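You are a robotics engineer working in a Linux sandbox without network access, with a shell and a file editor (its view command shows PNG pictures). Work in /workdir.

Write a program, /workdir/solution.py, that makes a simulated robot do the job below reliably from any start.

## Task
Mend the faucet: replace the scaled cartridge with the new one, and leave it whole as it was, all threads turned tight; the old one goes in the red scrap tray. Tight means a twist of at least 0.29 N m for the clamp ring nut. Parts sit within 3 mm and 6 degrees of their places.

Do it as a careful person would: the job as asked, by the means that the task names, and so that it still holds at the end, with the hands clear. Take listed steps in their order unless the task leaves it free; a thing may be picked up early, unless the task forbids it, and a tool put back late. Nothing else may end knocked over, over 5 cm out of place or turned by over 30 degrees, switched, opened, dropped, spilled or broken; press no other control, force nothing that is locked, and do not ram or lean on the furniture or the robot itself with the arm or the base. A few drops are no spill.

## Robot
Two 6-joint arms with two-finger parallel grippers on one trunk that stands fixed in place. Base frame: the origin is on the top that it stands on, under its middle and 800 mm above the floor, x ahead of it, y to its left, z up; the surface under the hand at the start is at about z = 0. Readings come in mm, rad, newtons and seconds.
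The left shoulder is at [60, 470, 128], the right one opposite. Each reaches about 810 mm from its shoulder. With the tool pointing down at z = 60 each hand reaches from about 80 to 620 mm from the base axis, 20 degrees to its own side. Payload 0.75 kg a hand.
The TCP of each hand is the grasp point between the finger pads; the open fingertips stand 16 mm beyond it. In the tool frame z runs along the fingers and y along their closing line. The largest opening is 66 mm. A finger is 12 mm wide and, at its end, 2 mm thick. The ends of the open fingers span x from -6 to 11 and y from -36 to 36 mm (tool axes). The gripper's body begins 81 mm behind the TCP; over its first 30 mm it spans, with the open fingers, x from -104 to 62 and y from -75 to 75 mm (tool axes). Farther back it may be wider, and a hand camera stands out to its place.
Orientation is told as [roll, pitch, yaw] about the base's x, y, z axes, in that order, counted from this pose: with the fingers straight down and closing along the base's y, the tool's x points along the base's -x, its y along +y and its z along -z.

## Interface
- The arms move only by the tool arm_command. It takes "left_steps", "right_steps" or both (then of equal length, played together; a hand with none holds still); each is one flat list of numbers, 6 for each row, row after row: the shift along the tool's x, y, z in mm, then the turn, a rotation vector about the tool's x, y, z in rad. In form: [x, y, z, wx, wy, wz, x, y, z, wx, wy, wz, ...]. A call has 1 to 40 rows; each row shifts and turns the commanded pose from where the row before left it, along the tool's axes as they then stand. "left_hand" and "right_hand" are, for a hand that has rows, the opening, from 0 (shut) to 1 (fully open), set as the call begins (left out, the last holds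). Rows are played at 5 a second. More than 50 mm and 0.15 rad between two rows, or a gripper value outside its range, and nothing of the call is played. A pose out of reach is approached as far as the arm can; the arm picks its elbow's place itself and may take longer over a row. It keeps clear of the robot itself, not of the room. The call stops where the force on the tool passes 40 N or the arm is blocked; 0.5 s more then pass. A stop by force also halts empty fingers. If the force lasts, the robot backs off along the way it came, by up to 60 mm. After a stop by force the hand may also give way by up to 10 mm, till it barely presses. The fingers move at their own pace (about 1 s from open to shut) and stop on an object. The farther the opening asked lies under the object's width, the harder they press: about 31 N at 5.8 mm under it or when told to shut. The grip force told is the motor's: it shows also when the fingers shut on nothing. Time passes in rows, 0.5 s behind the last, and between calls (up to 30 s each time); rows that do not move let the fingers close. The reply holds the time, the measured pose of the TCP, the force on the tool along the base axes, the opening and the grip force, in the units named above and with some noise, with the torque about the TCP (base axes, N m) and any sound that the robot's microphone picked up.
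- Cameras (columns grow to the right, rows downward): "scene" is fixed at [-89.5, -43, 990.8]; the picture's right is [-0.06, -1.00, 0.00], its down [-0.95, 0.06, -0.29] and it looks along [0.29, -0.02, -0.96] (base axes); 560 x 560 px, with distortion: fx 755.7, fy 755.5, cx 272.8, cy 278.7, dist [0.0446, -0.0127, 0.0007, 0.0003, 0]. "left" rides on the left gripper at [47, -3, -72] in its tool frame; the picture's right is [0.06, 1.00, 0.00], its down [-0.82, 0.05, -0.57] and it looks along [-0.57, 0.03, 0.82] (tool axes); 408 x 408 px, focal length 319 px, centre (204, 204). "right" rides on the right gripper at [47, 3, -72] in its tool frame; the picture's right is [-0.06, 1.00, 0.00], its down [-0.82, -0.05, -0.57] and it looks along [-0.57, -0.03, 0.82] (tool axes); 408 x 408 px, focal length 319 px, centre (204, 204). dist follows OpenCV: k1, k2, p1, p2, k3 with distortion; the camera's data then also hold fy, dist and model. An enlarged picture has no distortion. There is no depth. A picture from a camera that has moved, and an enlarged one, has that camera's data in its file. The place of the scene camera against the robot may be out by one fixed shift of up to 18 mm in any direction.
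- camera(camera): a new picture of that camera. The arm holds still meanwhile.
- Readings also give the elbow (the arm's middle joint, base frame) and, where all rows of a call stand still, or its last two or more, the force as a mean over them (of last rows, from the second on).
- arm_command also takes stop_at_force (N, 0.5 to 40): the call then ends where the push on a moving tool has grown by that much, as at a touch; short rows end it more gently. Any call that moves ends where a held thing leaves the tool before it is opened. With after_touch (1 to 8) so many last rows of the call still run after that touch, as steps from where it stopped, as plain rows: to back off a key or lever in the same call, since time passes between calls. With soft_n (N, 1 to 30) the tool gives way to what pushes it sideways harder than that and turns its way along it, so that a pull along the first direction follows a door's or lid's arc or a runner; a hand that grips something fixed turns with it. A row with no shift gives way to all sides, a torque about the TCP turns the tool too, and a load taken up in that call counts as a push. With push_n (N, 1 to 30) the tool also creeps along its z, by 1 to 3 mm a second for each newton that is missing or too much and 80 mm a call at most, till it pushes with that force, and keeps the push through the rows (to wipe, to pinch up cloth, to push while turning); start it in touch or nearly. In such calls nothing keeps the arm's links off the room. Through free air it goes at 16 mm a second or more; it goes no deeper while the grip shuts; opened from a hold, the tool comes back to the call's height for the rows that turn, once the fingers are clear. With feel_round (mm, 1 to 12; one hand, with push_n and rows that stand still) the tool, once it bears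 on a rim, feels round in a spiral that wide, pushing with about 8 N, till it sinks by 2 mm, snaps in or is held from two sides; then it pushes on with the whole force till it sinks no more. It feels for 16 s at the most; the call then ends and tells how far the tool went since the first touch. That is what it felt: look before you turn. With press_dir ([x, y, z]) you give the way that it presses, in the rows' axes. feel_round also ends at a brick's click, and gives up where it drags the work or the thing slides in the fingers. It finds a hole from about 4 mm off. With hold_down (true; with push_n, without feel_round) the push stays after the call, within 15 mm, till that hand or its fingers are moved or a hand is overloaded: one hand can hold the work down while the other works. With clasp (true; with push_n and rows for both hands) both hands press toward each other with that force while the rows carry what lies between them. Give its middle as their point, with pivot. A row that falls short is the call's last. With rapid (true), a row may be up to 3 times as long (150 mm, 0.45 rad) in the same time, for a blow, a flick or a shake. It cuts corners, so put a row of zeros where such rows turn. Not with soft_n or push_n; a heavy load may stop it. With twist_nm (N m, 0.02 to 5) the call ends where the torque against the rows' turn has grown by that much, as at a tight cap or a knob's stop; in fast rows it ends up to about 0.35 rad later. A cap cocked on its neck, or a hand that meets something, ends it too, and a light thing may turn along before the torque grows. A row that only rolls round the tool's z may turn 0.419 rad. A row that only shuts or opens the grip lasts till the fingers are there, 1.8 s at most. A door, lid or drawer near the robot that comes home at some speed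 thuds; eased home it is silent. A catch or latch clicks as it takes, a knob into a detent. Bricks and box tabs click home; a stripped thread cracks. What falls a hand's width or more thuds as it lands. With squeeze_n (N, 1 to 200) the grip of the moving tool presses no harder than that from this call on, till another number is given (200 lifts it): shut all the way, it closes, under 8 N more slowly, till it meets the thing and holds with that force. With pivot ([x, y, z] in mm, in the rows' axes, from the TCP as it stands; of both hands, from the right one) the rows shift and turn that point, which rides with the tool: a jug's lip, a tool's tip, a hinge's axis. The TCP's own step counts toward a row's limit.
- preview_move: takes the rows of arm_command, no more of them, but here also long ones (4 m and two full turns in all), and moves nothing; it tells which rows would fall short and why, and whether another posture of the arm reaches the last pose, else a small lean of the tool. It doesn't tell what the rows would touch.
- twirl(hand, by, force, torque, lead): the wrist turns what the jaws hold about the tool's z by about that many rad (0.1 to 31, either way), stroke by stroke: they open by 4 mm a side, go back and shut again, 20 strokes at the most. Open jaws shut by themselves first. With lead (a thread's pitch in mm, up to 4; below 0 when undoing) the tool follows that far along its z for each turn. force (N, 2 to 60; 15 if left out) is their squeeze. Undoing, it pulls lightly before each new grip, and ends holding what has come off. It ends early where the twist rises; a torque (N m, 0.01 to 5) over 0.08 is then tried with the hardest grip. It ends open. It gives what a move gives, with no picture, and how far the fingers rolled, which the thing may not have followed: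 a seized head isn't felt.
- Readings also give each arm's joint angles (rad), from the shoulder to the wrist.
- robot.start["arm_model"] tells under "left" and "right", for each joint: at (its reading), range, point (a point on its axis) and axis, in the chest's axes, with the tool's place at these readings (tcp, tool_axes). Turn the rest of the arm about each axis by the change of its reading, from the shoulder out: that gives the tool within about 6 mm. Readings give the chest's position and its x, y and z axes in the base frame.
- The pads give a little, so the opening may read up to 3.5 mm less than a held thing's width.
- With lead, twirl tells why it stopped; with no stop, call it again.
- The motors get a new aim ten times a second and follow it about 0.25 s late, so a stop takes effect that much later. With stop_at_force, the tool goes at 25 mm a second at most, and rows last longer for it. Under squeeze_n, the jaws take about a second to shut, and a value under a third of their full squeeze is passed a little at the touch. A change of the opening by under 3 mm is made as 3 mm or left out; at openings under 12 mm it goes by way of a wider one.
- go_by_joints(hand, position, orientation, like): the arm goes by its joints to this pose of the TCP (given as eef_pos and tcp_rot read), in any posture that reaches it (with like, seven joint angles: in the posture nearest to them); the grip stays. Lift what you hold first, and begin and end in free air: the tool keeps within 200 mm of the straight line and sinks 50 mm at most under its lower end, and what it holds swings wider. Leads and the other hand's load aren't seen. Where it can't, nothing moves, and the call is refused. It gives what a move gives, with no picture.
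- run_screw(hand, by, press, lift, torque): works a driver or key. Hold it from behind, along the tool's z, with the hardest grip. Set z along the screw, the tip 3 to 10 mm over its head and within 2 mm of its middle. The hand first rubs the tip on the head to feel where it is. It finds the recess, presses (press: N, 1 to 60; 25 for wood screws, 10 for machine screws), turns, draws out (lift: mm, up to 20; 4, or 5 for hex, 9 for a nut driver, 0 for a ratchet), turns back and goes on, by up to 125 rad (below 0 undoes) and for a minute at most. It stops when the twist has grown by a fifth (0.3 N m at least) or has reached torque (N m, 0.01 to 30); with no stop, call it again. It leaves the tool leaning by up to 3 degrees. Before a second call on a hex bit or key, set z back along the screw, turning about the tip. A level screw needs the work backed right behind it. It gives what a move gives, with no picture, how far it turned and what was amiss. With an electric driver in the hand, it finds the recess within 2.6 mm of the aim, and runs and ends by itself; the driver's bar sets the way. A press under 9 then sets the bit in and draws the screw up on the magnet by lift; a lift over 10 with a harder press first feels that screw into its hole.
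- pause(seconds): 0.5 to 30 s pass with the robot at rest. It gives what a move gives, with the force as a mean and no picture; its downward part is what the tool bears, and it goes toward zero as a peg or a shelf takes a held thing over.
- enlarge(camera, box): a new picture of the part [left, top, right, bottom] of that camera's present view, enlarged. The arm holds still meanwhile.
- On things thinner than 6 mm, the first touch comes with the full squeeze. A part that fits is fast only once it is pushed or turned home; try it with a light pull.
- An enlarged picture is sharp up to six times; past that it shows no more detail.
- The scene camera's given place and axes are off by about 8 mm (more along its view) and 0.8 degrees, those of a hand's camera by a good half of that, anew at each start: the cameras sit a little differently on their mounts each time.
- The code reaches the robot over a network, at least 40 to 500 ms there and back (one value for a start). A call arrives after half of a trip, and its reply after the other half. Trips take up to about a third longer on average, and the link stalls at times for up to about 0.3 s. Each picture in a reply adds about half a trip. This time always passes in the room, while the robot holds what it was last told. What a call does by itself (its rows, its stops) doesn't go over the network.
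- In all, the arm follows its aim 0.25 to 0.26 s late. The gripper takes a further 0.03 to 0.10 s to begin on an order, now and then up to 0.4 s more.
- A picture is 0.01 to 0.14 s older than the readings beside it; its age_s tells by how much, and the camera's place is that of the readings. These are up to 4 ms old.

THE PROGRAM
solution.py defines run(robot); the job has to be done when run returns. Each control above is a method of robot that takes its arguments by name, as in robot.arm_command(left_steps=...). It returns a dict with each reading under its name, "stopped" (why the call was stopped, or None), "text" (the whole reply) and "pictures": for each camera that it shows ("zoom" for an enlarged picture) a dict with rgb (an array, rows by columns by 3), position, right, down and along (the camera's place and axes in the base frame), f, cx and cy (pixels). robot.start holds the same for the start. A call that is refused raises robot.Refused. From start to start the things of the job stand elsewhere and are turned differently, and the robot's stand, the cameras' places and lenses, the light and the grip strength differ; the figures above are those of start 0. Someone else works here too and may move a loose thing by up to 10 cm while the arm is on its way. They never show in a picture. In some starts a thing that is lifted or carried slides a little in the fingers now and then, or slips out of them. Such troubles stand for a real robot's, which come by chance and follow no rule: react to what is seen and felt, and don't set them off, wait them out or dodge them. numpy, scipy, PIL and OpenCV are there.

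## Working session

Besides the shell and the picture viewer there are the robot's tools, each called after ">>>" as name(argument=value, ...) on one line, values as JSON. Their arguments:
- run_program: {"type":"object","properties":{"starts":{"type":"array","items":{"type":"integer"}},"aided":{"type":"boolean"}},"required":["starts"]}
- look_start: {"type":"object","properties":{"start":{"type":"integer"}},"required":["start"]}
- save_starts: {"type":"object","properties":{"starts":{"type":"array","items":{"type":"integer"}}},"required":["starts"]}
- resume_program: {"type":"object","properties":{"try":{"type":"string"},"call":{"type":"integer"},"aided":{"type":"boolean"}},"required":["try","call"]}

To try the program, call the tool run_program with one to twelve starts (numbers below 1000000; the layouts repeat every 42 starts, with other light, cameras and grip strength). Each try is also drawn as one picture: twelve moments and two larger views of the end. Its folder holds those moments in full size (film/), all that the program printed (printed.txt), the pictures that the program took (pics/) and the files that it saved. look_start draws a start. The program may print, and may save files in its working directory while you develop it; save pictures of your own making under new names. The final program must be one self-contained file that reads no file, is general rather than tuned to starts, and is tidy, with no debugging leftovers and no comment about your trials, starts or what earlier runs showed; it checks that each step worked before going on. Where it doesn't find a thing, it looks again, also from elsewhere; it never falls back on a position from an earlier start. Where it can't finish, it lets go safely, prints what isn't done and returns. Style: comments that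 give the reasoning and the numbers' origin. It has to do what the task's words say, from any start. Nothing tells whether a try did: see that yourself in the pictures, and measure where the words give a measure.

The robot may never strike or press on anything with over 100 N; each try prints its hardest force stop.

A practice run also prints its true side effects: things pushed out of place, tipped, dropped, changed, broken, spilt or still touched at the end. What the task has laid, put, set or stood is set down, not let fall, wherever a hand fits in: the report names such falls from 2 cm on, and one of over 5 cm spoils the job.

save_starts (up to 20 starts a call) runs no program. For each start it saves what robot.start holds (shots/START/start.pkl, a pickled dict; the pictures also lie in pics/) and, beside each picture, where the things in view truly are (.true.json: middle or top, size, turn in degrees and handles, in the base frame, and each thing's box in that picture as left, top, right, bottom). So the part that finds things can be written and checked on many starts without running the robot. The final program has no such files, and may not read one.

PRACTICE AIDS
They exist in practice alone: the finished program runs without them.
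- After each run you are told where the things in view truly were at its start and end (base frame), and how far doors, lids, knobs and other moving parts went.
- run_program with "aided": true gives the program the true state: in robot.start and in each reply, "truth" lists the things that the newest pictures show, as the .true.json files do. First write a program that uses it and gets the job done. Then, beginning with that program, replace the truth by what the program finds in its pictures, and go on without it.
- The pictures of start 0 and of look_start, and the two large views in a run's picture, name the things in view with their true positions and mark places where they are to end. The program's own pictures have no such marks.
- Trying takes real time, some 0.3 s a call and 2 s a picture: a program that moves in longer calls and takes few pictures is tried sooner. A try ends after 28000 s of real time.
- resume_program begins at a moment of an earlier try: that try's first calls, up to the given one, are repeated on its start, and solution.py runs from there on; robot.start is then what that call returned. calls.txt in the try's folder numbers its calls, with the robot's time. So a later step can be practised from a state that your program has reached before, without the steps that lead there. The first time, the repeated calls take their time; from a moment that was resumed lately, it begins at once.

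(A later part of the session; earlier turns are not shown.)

```bash
cd /workdir; cat dev/src/50_arm.py; sed -n 1,140p dev/src/55_workplace.py
```

```text
# ---------------------------------------------------------------------------------------------
# Moving a soft arm
# ---------------------------------------------------------------------------------------------

def hand_shape(opening):
    """Balls (x, y, z, radius) that take in the hand: fingers, rail, both cameras and the wrist."""
    finger = np.array([[3, 1, 11, 5], [3, 2, 2, 8], [3, 5, -12, 12], [-6, 8, -32, 14], [12, 8, -32, 14],
                       [-16, 11, -56, 16], [16, 11, -56, 16], [0, 11, -72, 18]]) + [0, opening / 2, 0, 0]
    rail = [[x, y, -98, 17] for x in (-12, 12) for y in range(-60, 61, 20)]
    cameras = [[48, 0, -86, 17]] + [[x, y, z, 20] for x, z in ((-75, -106), (-106, -116)) for y in (-12, 12)]
    wrist = [[-10, 0, z, 48] for z in (-150, -200)]
    return np.vstack([finger, finger * [1, -1, 1, 1], rail, cameras, wrist])


def loaded_shape(opening, part, grasp):
    return np.vstack([hand_shape(opening), np.c_[apply(grasp, part.bulk), np.zeros(len(part.bulk))]])


class Arm:
    """One arm, steered joint by joint, so that sag, friction and pushes can be allowed for.

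    A joint is a spring between its aim and where it is. It trails the aim by its sag plus a band
    of friction in the direction of travel, and presses by whatever the aim lies beyond that."""

    STIFFNESS = np.array([60.0, 130.0, 100.0, 10.0, 37.0, 10.0])        # N m / rad
    SAG = np.array([0, -2.5, -2.5, 0, 0, 0]) * 1e-3                     # rad per N m of weight
    BAND = np.array([4.5, 11.5, 8.5, 3, 2.5, 5]) * 1e-3                 # rad
    REACH = 600             # shoulder to wrist; the arm is straight at 606

    def __init__(self, robot, side):
        self.robot, self.side = robot, side
        self.sign = 1 if side == "left" else -1
        self.chain = Chain(robot.start, side)
        self.load = self.grasp = self.width = None      # the part in hand, its pose in the tool's frame
        self.sounds = ""
        self.read(robot.start)
        self.mount = inv(self.chain.forward(self.q)) @ Picture(robot.start["pictures"][side]).pose
        self.model = None
        self.aim, self.commanded = self.q.copy(), self.chain.forward(self.q)
        self.way = np.zeros(6)                  # the direction in which each joint was last driven
        self.parked = False

    def read(self, reply):
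        told = pose(Rotation.from_euler("xyz", reply[self.side + "_tcp_rot"]).as_matrix() @ TOOL_DOWN,
                    reply[self.side + "_eef_pos"])
        joints = np.array(reply[self.side + "_joint angles"])[JOINTS]
        self.q = self.chain.inverse(told, joints)       # the pose is told more finely than the joints
        if self.q is None:
            self.q = joints
        self.opening = reply[self.side + "_width"]
        self.force = np.array(reply[self.side + "_contact_force"])
        self.twist = reply[self.side + "_moment"][2]
        self.sounds += str(reply.get("heard") or "")
        if self.load is not None:
            self.load.pose = self.tool() @ self.grasp

    def roll(self):
        """The last joint's angle, counted anticlockwise from above; the arms are mirror images."""
        return self.sign * self.q[5]

    def tool(self):
        return self.model.tool(self.q)

    def shape(self):
        return hand_shape(self.opening) if self.load is None else loaded_shape(self.opening, self.load, self.grasp)

    def effort(self, q):
        """A price for a posture: the arm is at its best unstretched and with the tool upright."""
        tool, points, _ = self.chain.links(q)
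        lean = math.pi - tilt_of(tool)
        return 4 * lean + 0.3 * abs(q[5]) + max(0.0, norm(points[4] - self.chain.shoulder) - 480) / 70 + 0.2 * self.parked

    def solve(self, tool, near=None, spare=0.0):
        """The joint readings for a true pose, or None unless it is reached with `spare` mm left."""
        wrist = apply(self.model.bench() @ tool, [0, 0, -200])
        if norm(wrist - self.chain.shoulder) > self.REACH - spare:
            return None
        if near is None:        # start from a posture that faces the goal, with the elbow up
            x, y = (wrist - self.chain.shoulder)[:2]
            near = np.array([math.atan2(y, x) * self.chain.axes[0, 2], 0.2, 1.5, 0.0, 1.4, 0.0])
            now = self.chain.forward(near)
            near[5] = self.chain.links(near)[2][5] @ turn_vector((self.model.bench() @ tool @ inv(now))[:3, :3])
        q = self.model.readings_for(tool, near)
        if q is None:
            return None
        q[5] = wrap(q[5])
        room = np.r_[q - self.chain.limits[:, 0], self.chain.limits[:, 1] - q, 1.5 - abs(q[3]), q[4] - 0.2]
        return q if room.min() > 0.04 + spare / 150 else None       # the last two keep off the wrist's flip

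    def lag(self, q, way):
        return self.SAG * self.chain.weight_torques(q) + self.BAND * way

    def jump(self, told):
        """Goes to a pose as the robot reads it. This also makes the commanded pose known."""
        angles = Rotation.from_matrix(told[:3, :3] @ TOOL_DOWN).as_euler("xyz")
        self.read(self.robot.go_by_joints(hand=self.side, position=told[:3, 3].tolist(), orientation=angles.tolist()))
        self.aim, self.commanded = self.chain.inverse(told, self.q), told

    def play(self, aims, **options):
        """Drives the joints' aims through a list."""
        rows, reached, last, commanded = [], [], self.aim, self.commanded
        for aim in aims:
            step = gap(self.chain.forward(aim), self.chain.forward(last))
            count = int(max(norm(step[:3]) / 42, norm(step[3:]) / 0.135, abs(aim[5] - last[5]) / 0.135)) + 1
            for share in np.arange(1, count + 1) / count:
                between = last + share * (aim - last)
                row = inv(commanded) @ self.chain.forward(between)
                # The robot keeps a row to 0.1 mm and 0.01 degrees; the next row makes up the rest.
                shift, spin = row[:3, 3].round(1), np.radians(np.degrees(turn_vector(row[:3, :3])).round(2))
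                commanded = commanded @ pose(turn(spin), shift)
                rows.append(np.r_[shift, spin])
                reached.append((between, commanded))
            last = aim
        self.parked = False
        for first in range(0, len(rows), 40):
            reply = self.robot.arm_command(**{self.side + "_steps": np.ravel(rows[first:first + 40]).tolist()}, **options)
            self.read(reply)
            self.aim, self.commanded = reached[first:first + 40][-1]
            if reply["stopped"]:        # the robot now holds the arm where it is
                self.way = np.zeros(6)
                self.aim = self.q + self.lag(self.q, self.way)
                self.commanded = self.chain.forward(self.aim)
            if self.load is not None and self.opening < self.width - 4:
                part, self.load = self.load, None
                part.lost = True
                raise Mishap("the %s slipped out of the fingers" % part.name)
            if reply["stopped"]:
                raise Mishap("the %s arm was stopped: %s" % (self.side, reply["stopped"]))

    def follow(self, path, extra=0.0):
        """Drives the joints themselves along a list of angles."""
        aims, last = [], self.q
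        for q in path:
            self.way = np.where(np.abs(q - last) > 0.0012, np.sign(q - last), self.way)
            aims.append(q + self.lag(q, self.way) + extra)
            last = q
        self.play(aims + aims[-1:] * 2)

    def line(self, start, goal, q, stride=15.0, spare=0.0):
        """Joint angles along the short, straight way between two true poses; None if out of reach."""
        step, path = gap(goal, start), []
        count = int(max(norm(step[:3]) / stride, norm(step[3:]) / 0.12)) + 1
        for share in np.arange(1, count + 1) / count:
            q = self.solve(nudged(start, share * step), q, spare)
            if q is None:
                return None
            path.append(q)
        return path

    def move(self, goal, stride=15.0):
        path = self.line(self.tool(), goal, self.q, stride)
        if path is None:
            raise Mishap("a pose is out of the %s arm's reach" % self.side)
        self.follow(path)

    def trim(self, goal, point):
        """Puts a point of the tool over its goal with the wrist alone, which has little friction."""
        tool = self.tool()
        slopes = self.chain.jacobian(self.q + self.model.offsets(self.q))[:, 3:]
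        spin = self.model.bench()[:3, :3].T @ slopes[3:]
        shift = self.model.bench()[:3, :3].T @ slopes[:3] + np.cross(spin.T, tool[:3, :3] @ point).T
        miss = np.r_[(apply(goal, point) - apply(tool, point))[:2], gap(goal, tool)[3:] @ tool[:3, 2]]
        step = np.r_[0, 0, 0, np.linalg.lstsq(np.vstack([shift[:2], tool[:3, 2] @ spin]), miss, rcond=0.001)[0]]
        step = np.clip(step, -0.03, 0.03) * (np.abs(step) > [1, 1, 1, 0.0015, 0.0015, 0.008])
        way = np.where(step != 0, np.sign(step), self.way)
        aim = self.aim + 0.6 * (step + self.BAND * (way - self.way))
        self.way = way
        self.play([aim] * 2)

    def settle(self, goal, point=PAD, within=0.8):
        """Closes in on a pose until a point of the tool is over its place within so many mm."""
        q = self.solve(goal, self.q)
        if q is None:
            raise Mishap("a pose is out of the %s arm's reach" % self.side)
        self.way[:3] = 0        # aims in the middle of the bands, so that the big joints do not creep
        self.play([np.r_[(q + self.lag(q, self.way))[:3], self.aim[3:]]] * 2)
        for _ in range(5):
            tool = self.tool()
            if norm((apply(goal, point) - apply(tool, point))[:2]) < within and abs(gap(goal, tool)[5]) < 0.02:
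                break
            self.trim(goal, point)

    def relax(self):
        """Takes off whatever the arm presses with."""
        self.way = np.zeros(6)
        self.play([self.q + self.lag(self.q, self.way)] * 2)

    def give(self, force):
        """How far the aims must lead for the tool to push up with this force (N)."""
        return self.chain.jacobian(self.q)[2] * force * 1e-3 / self.STIFFNESS

    def slide(self, goal, most, stride=4.0, until=None):
        """Goes straight up or down to a pose in short steps, pushing harder where it sticks.

        Returns whether it got there, or heard the sound `until`, with no more than `most` N."""
        height, force, self.sounds = self.tool()[2, 3], 0.0, ""
        sense = np.sign(goal[2, 3] - height)
        for _ in range(60):
            left = sense * (goal[2, 3] - height)
            if left < 1.0 or (until and until in self.sounds):
                return True
            ahead = shifted(goal, z=-sense * max(0.0, left - stride))
            q, further = self.solve(ahead, self.q), self.solve(shifted(ahead, z=-1), self.q)
            if q is None or further is None:
                raise Mishap("a pose is out of the %s arm's reach" % self.side)
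            self.way = np.clip(sense * (q - further) / 0.0005, -1, 1)
            self.play([q + self.lag(q, self.way) + self.give(sense * force)] * 2)
            gained, height = sense * (self.tool()[2, 3] - height), self.tool()[2, 3]
            if gained > 0.7:
                force = max(0.0, force - 0.4 * max(0.0, gained - 2))        # the arm gives 0.4 N / mm
            elif until and until in self.sounds:
                return True
            elif force >= most or abs(self.force[2]) > 31:                  # the robot stops at 40 N
                break
            else:
                force = min(most, force + 1.5 + 0.15 * force)
        return False

    def feel(self, goal):
        """Circles and twists a little while bearing down, so that a part on a rim finds its way in."""
        level, path = shifted(goal, z=self.tool()[2, 3] - goal[2, 3]), []
        for angle in np.linspace(0, 4 * math.pi, 25)[1:]:
            size = math.sin(angle / 4)
            step = size * np.array([2.2 * math.cos(angle), 2.2 * math.sin(angle), 0, 0, 0, 0.15 * math.sin(1.5 * angle)])
            path.append(self.solve(nudged(level, step), self.q))
        self.follow([q for q in path if q is not None], self.give(-4.0))

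    def wait(self):
        self.read(self.robot.pause(seconds=0.5))
        return self

    def hold(self, part, grasp):
        self.load, self.grasp, self.width = part, grasp, self.opening
        part.pose = self.tool() @ grasp

    def grip(self, opening):
        self.load = None
        self.play([self.aim] * 2, **{self.side + "_hand": opening / FULL_OPENING})

    def view(self, covers=()):
        view = View(Picture(self.robot.camera(camera=self.side)["pictures"][self.side]), self.q, self.opening, covers)
        self.model.place(view)
        return view


# ---------------------------------------------------------------------------------------------
# The workplace: what stands where, and the ways of the hands through it
# ---------------------------------------------------------------------------------------------

# Table and board are drawn low, since fingertips may come closer to them than to other things.
SURFACES = [box((-700, 700), (-900, 900), (-50, -4)), box(BOARD_X, BOARD_Y, (0, BOARD_TOP - 4))]
# The leaflet leans behind the board; beside it and past the board's ends stand other people's things.
CLUTTER = [np.vstack([box([186], (-250, 250), [0]), box([380], (-250, 250), (0, 265))]),
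           box((205, 600), (250, 900), (0, 150)), box((205, 600), (-900, -250), (0, 150)),
           box((0, 205), (400, 900), (0, 150)), box((0, 205), (-900, -400), (0, 150))]
LEVER_REST = box((95, 125), (-107, -99), (BOARD_TOP, 26))       # a block on the board
HANDLE_AT_REST = flat_pose(110, -30, 0, BOARD_TOP)              # there the handle lies level
# The robot's camera pole and the feet of its arms, in the base frame.
POLE = [cylinder(50, 0, 55), cylinder(37, 55, 95), np.vstack([ring(17, 95), ring(24, 700) - [180, 0, 0]])]
POLE += [cylinder(105, 0, 60) + [60, y, 0] for y in (-470, 470)]

# Places (x, y toward the arm's own side, z, yaw from its natural one) for calibrating an arm:
# spread in yaw to tell the camera's mount from the wrist's offsets, and high while it is rough.
VIEWPOINTS = [(0, 70, 215, 0), (-20, 30, 205, 0.9), (20, 30, 205, -0.9), (0, 0, 195, 2.2), (0, 0, 195, -2.2),
              (60, 130, 150, 0.3), (0, 30, 185, 0)]

TURNS = np.radians([0, 30, -30, 60, -60, 90, -90, 120, -120, 150, -150, 180])      # least first
SPARE = 14.0        # of the reach, left over in a plan, since things never go quite as planned

Plan = collections.namedtuple("Plan", "arm grasp width target")


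def opened(width):
    """An opening that leaves 11 mm on either side of a part."""
    return min(FULL_OPENING, width + 22)


def first(items):
    return next(iter(items), None)


class Workplace:
    """Keeps track of the things on the table, and moves the hands without touching them."""

    def __init__(self, robot):
        self.robot = robot
        self.arms = [Arm(robot, "left"), Arm(robot, "right")]
        self.faucet, self.tray = make_faucet(), make_tray()
        self.handle, self.dome, self.nut = make_handle(), make_dome(), make_nut()
        self.old, self.new = make_cartridge("scaled cartridge", PLAIN), make_cartridge("new cartridge", COBALT)
        self.things = [self.faucet, self.tray, self.handle, self.dome, self.nut, self.old, self.new]
        self.mounted = [self.old, self.nut, self.dome, self.handle]
        self.faucet.pose, self.faucet.lost = np.eye(4), False
        for part in self.mounted:
            part.pose, part.lost = self.seat_of(part), False
        self.surfaces, self.rest = Body(SURFACES, np.eye(4)), Body([LEVER_REST], np.eye(4))
        self.clutter, self.pole = Body(CLUTTER, np.eye(4)), Body(POLE)
        self.searches = collections.Counter()

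    def seat_of(self, part):
        return shifted(self.faucet.pose, z=part.seat)

    def holder(self, part):
        return first(arm for arm in self.arms if arm.load is part)

    def known(self, *others):
        return [thing for thing in self.things if not thing.lost and thing not in others]

    def obstacles(self, *others):
        return [self.surfaces, self.rest, self.clutter, self.pole] + self.known(*others)

    def around(self, part, where):
        """What the hand must keep off with a part there. On the faucet, the others are inside it."""
        inside = self.mounted if norm((where - self.faucet.pose)[:2, 3]) < 8 else []
        return self.obstacles(part, *inside)

    def level(self, point):
        """The height of whatever a thing would stand on there."""
        supports = [(self.tray, (-46, 46), (-51, 51), BOARD_TOP + TRAY_FLOOR),
                    (self.faucet, PLATE_X, PLATE_Y, PLATE_TOP), (self.surfaces, BOARD_X, BOARD_Y, BOARD_TOP)]
        for body, xs, ys, height in supports:
            if body is self.surfaces or not body.lost:
                x, y, _ = apply(inv(body.pose), point)
                if xs[0] < x < xs[1] and ys[0] < y < ys[1]:
                    return height
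        return 0.0

    # Setting up

    def park(self, arm):
        """Takes a hand to the side, out of the other's way and the overhead camera's view."""
        if not arm.parked:
            aside = down_pose(260, 430 * arm.sign, 290, -arm.sign * math.pi / 2)
            if arm.model is not None:
                self.go(arm, inv(arm.model.bench()) @ aside)
                aside = arm.chain.forward(arm.q)
            arm.jump(aside)
            arm.parked = True

    def find_board(self):
        """The bench frame in the base frame, as the overhead camera or else a hand's camera has it."""
        for arm in self.arms:
            self.park(arm)
        for arm in [None] + self.arms:
            if arm is not None:
                arm.jump(down_pose(230, 150 * arm.sign, 320, -arm.sign * math.pi / 2))
                arm.parked = False
            camera = "scene" if arm is None else arm.side
            found = find_bench(Picture(self.robot.camera(camera=camera)["pictures"][camera]))
            if arm is not None:
                self.park(arm)
            if found is not None and found[1] > 100:
                return found[0]
        raise Mishap("the work board is not in view")

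    def calibrate(self, arm, bench):
        arm.model = model = Calibration(arm.chain, arm.mount, bench)
        for x, y, z, yaw in VIEWPOINTS:
            goals = (down_pose(x, arm.sign * (y + aside), z, arm.sign * (yaw - math.pi / 2)) for aside in range(0, 400, 20))
            goal = first(goal for goal in goals if arm.solve(goal, None, SPARE) is not None)
            if goal is None:
                raise Mishap("the board is out of the %s arm's reach" % arm.side)
            self.travel(arm, goal)
            model.add_rough(arm.view(WHOLE_FAUCET))
            if len(model.views) == 3:
                model.find_fingers()
        model.refine((12, 6))
        model.find_fingers()
        model.refine((4, 3, 3))
        if model.misfit() > 0.3:
            raise Mishap("the %s camera's pictures do not agree with one another" % arm.side)

    # Ways

    def is_clear(self, tool, opening, bodies):
        balls = hand_shape(opening)
        return all(body.lift(apply(tool, balls[:, :3]), balls[:, 3] + 4).max() <= 0 for body in bodies)

    def hover(self, arm, tool, bodies, spare=0.0):
        """From 55 mm back, or else up, the open fingers are clear of a part and the camera sees it."""
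        return first(hover for hover in (tool @ pose(np.eye(3), [0, 0, -55]), shifted(tool, z=55))
                     if arm.solve(hover, None, spare) is not None and self.is_clear(hover, FULL_OPENING, bodies))
```

```bash
cd /workdir; sed -n 141,400p dev/src/55_workplace.py
```

```text
    def route(self, arm, start, q, goal, shape, load, spare=0.0):
        """Joint angles up from start, across just over everything, and down to goal; or None.

        A load is carried low. An empty hand keeps over the height of a cartridge, in case one
        stands where it is not known to. The way bends aside where the arm cannot reach high enough."""
        end = arm.solve(goal)
        if end is None:
            return None
        chord = goal[:3, 3] - start[:3, 3]
        length = norm(chord[:2])
        shares = np.linspace(0, 1, int(max(length / 14, np.abs(end - q).max() / 0.12)) + 2)
        # The wrist turns evenly, so it never has to pass the end of its range.
        axes = np.array([arm.model.tool(q + share * (end - q))[:3, :3] for share in shares])
        offsets = shape[:, :3] @ axes.transpose(0, 2, 1)
        floors = (120, 0) if load is None and length > 40 else (0,)
        for floor, bend in itertools.product(floors, (0, 70, -70, 140, -140) if length > 40 else (0,)):
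            places = start[:3, 3] + np.outer(shares, chord) + np.outer(np.sin(math.pi * shares) * bend, unit(np.cross(chord, UP)))
            lifts = [body.lift(places[:, None] + offsets, shape[:, 3] + (4 if body is self.pole else 16)).max(1)
                     for body in self.obstacles(load)]
            heights = np.maximum(places[:, 2] + np.maximum(np.max(lifts, 0), 0), floor)
            # No dips, and slopes of at most 1.5, since the soft arm cuts corners.
            heights = np.minimum(np.maximum.accumulate(heights), np.maximum.accumulate(heights[::-1])[::-1])
            apart = np.maximum(np.abs(shares[:, None] - shares) - shares[1], 0) * max(length, 14 * len(shares))
            places[:, 2] = (heights - 1.5 * apart).max(1)
            stops = [start] + [pose(*stop) for stop in zip(axes, places)] + [goal]
            path = [q]
            for here, there in zip(stops, stops[1:]):
                leg = arm.line(here, there, path[-1], 12.0 if here is start or there is goal else 30.0, spare)
                if leg is None or np.abs(leg[0] - path[-1]).max() > 0.6:
                    break
                path += leg
            else:
                return path[1:]
        return None

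    def way(self, arm, goal):
        """A route from where the arm is: direct, or else with a stop to turn in the open air."""
        start, shape = arm.tool(), arm.shape()
        detours = [[pose(end[:3, :3], [x, y * arm.sign, 190]) for end in (start, goal)] for x, y in ((10, 110), (-40, 200))]
        for stops in [[]] + detours:
            path = [arm.q]
            for here, there in zip([start] + stops, stops + [goal]):
                leg = self.route(arm, here, path[-1], there, shape, arm.load)
                if leg is None:
                    break
                path += leg
            else:
                return path[1:]
        return None

    def go(self, arm, goal):
        path = self.way(arm, goal)
        if path is None:
            raise Mishap("the %s arm has no way to where it should go" % arm.side)
        arm.follow(path)

    def travel(self, arm, goal):
        """Goes somewhere over the table, with the other hand out of the way."""
        for other in self.arms:
            if other is not arm:
                self.park(other)
        self.go(arm, goal)

    def spots(self, part, posture):
        """Poses for a part on free places of the board: roomy ones first, then those near the faucet."""
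        middle = apply(posture, part.middle)
        size = norm((apply(posture, np.vstack(part.solids)) - middle)[:, :2], axis=1).max()
        grid = box(np.arange(BOARD_X[0] + size + 15, BOARD_X[1] - size - 15, 20),
                   np.arange(BOARD_Y[0] + size + 15, BOARD_Y[1] - size - 15, 20), [BOARD_TOP])
        bodies = self.known(part) + [self.rest] + [Body(self.handle.solids, HANDLE_AT_REST)] * (part is not self.handle)
        room = sum(np.all([np.isinf(body.lift(grid, size + space)) for body in bodies], 0) * 1 for space in (12, 28, 45))
        shoulders = apply(self.pole.pose, [arm.chain.shoulder for arm in self.arms])
        nearer = shoulders[int(norm(shoulders[1]) < norm(shoulders[0]) - 30)]       # the left side has more room
        stretch = np.maximum(norm(grid - nearer, axis=1) - 490, 0)
        prices = norm(grid - self.faucet.pose[:3, 3], axis=1) - 70 * room + 3 * stretch
        prices[room == 0] = np.inf
        while np.isfinite(prices.min()):
            x, y, z = place = grid[prices.argmin()]
            prices[norm(grid - place, axis=1) < 35] = np.inf
            for yaw in TURNS:
                yield flat_pose(x, y, bearing(part.pose) + yaw, z) @ shifted(posture, -middle[0], -middle[1])

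    def plans(self, part, start, targets):
        """The easiest arm and grasp for taking a part from start to each target that has one."""
        holder = self.holder(part) if start is part.pose else None
        spare = SPARE if holder is None else SPARE / 3

        def has_room(arm, grasp, width, where):
            bodies = self.around(part, where)
            return (self.is_clear(where @ grasp, opened(width), bodies)
                    and self.hover(arm, where @ grasp, bodies, spare) is not None)

        def can_come(arm, grasp):
            return (holder is not None or start is not part.pose
                    or self.way(arm, self.hover(arm, start @ grasp, self.around(part, start))))

        options = [] if holder is None else [(holder, inv(holder.grasp), holder.width, holder.q)]
        for arm in self.arms if holder is None else ():
            for grasp, width in part.grasps(start):
                q = arm.solve(start @ grasp, None, spare)
                if q is not None and has_room(arm, grasp, width, start):
                    options.append((arm, grasp, width, q))
        for target in targets:
            priced = []
            for arm, grasp, width, q in options:
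                tool = target @ grasp
                end = arm.solve(tool, None, spare) if tool[2, 2] < -0.47 else None      # leaning 62 degrees at most
                if end is not None:
                    priced.append((arm.effort(q) + arm.effort(end), Plan(arm, grasp, width, target), q))
            for _, plan, q in sorted(priced, key=lambda item: item[0]):
                arm, grasp, width, _ = plan
                shape = loaded_shape(width, part, inv(grasp))
                if (has_room(arm, grasp, width, target) and can_come(arm, grasp)
                        and self.route(arm, start @ grasp, q, target @ grasp, shape, part, spare)):
                    yield plan
                    break

    # Looking

    def covers(self, *others):
        return [solid for body in self.known(*others) + [self.rest] for solid in body.covers()]

    def sight(self, picture, thing):
        reds = [apply(self.tray.pose, self.tray.points)] if self.tray in self.known(thing) else []
        depth = 0.0 if thing.lost else picture.depth(thing.centre())
        in_front = [solid for other in self.known(thing, self.tray) for solid in other.covers()
                    if thing is self.tray or self.holder(other) or picture.depth(solid.mean(0)) < depth - 15]
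        fixtures = self.pole.covers() + self.clutter.covers()
        return Sight(picture, self.covers(thing, self.tray) + fixtures, reds, in_front)

    def overhead(self):
        """A picture from the fixed camera, set by the board's edges."""
        for arm in self.arms:
            self.park(arm)
        picture = Picture(self.robot.camera(camera="scene")["pictures"]["scene"])
        picture.pose = self.pole.pose @ picture.pose
        spread = np.array([25, 25, 20, 0.03, 0.03, 0.03])
        rough_align(picture, self.covers(self.faucet) + BODY, spread)
        align(picture, self.covers(self.faucet) + BODY, spread)
        return picture

    def survey(self, near, overhead_first):
        """Pictures of the whole work area: from overhead, and from the hands, nearest first."""
        if overhead_first:
            yield self.overhead()
        places = box((-130, 40), (-260, -130, 0, 130, 260), [200])
        for x, y, z in places[np.argsort(norm(places - near, axis=1))]:
            for arm in self.arms:
                goal = down_pose(x, y + 60 * arm.sign, z, -arm.sign * math.pi / 2)
                if arm.load is None and arm.solve(goal) is not None and self.is_clear(goal, FULL_OPENING, self.obstacles()):
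                    self.travel(arm, goal)
                    yield arm.view().picture
                    break
        if not overhead_first:
            yield self.overhead()

    def spot(self, thing, picture):
        """Looks for a lost thing all over one picture."""
        sight, results = self.sight(picture, thing), []
        ignored = self.covers(thing, self.tray, self.faucet) + self.clutter.covers()
        for pixel in blobs(thing, sight, ignored):
            def place(height):
                level = self.level(picture.at_height(pixel, BOARD_TOP + height))
                return picture.at_height(pixel, level + height) - UP * height

            results.append(best_posture(thing, sight, place))
        where, quality = max(results, key=lambda result: result[1], default=(None, 0))
        if quality > 0.5:
            thing.pose, thing.lost = where, False
        return not thing.lost

    def search(self, thing):
        """Every other search begins with the hands, so that one misleading view cannot hold it up."""
        near = np.zeros(3) if thing.pose is None else thing.pose[:3, 3]
        self.searches[thing] += 1
        if not any(self.spot(thing, picture) for picture in self.survey(near, self.searches[thing] % 2)):
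            raise Mishap("the %s is nowhere to be seen" % thing.name)

    def confirm(self, thing, picture):
        """Corrects a resting thing's pose by a picture. Returns whether it is still about there."""
        freedoms = resting_freedoms(thing, thing.pose)
        if thing in (self.old, self.new) and not lies(thing.pose):
            freedoms = freedoms[:2]         # one picture need not show the lug
        where, quality = fit_pose(thing, [self.sight(picture, thing)], thing.pose, freedoms)
        step = gap(where, thing.pose)
        if quality > 0.55:
            thing.pose = where
        else:
            thing.lost = True
            self.spot(thing, picture)
        return quality > 0.55 and norm(step[:3]) < 8 and norm(step[3:]) < 0.2

    def confirm_faucet(self, picture):
        """The faucet stands loose, so its plate's edges are checked before each step on it."""
        camera, before = picture.pose, self.faucet.pose
        covers = [apply(inv(before), solid) for solid in self.covers(self.faucet)] + BODY
        picture.pose = inv(before) @ camera
        fitting = align(picture, covers, np.array([2, 2, 1e-3, 1e-6, 1e-6, 0.02]), (10, 4, 3), with_rim=False)
        found, picture.pose = camera @ inv(picture.pose), camera
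        if fitting >= 25:
            self.faucet.pose = flat_pose(found[0, 3], found[1, 3], heading(found))
        else:
            self.search_faucet()
        for part in self.mounted:
            part.pose = self.faucet.pose @ inv(before) @ part.pose
        return fitting >= 25 and norm(gap(found, before)[:3]) < 8

    def search_faucet(self):
        """The plate looks the same from both ends; it is taken to have turned the lesser way."""
        before, things = self.faucet.pose, [self.faucet] + self.mounted
        try:
            for thing in things:
                thing.lost = True
            self.search(self.faucet)
        finally:
            for thing in things:
                thing.lost = False
        if abs(wrap(heading(self.faucet.pose) - heading(before))) > math.pi / 2:
            self.faucet.pose = spun(self.faucet, self.faucet.pose, math.pi)

    def find_lug(self, arm):
        """Looks at the standing new cartridge from all round, since its lug must meet the slot."""
        part, sights = self.new, []
        x, y, z = apply(part.pose, UP * (part.grip + 45))
        for yaw in (2.1, 0, -2.1):
            goal = down_pose(x, y, z, yaw - arm.sign * math.pi / 2)
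            if arm.solve(goal) is not None and self.is_clear(goal, FULL_OPENING, self.obstacles()):
                self.travel(arm, goal)
                sights.append(self.sight(arm.view().picture, part))
        matches = [Match(part, sight, part.pose) for sight in sights]
        tries = [part.pose @ flat_pose(0, 0, yaw) for yaw in np.radians(np.arange(0, 360, 7.5))]
        start = max(tries, key=lambda where: sum(match.gain(where) for match in matches))
        where, quality = fit_pose(part, sights, start, resting_freedoms(part, start))
        if quality < 0.5:
            part.lost = True
            raise Mishap("the new cartridge is no longer where it stood")
        part.pose = where

    def confirm_grasp(self, arm, picture):
        """Finds how the part sits in the fingers: between the pads it can slide and swing."""
        part, tool = arm.load, arm.tool()
        x, y, z = tool[:3, :3].T
        still = np.zeros(3)
        freedoms = [np.r_[3 * x, still], np.r_[3 * z, still], np.r_[still, 0.06 * y]]
        if part is self.handle:
            freedoms.append(np.r_[still, 0.06 * z])
        sight = self.sight(picture, part)
        where, quality = fit_pose(part, [sight], part.pose, freedoms, 0.002)
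        # The grasp as made is good to a millimetre, so only a clearly better fit overrules it.
        if quality > max(0.6, quality_of([Match(part, sight, part.pose)], part.pose) + 0.12):
            part.pose, arm.grasp = where, inv(tool) @ where
```

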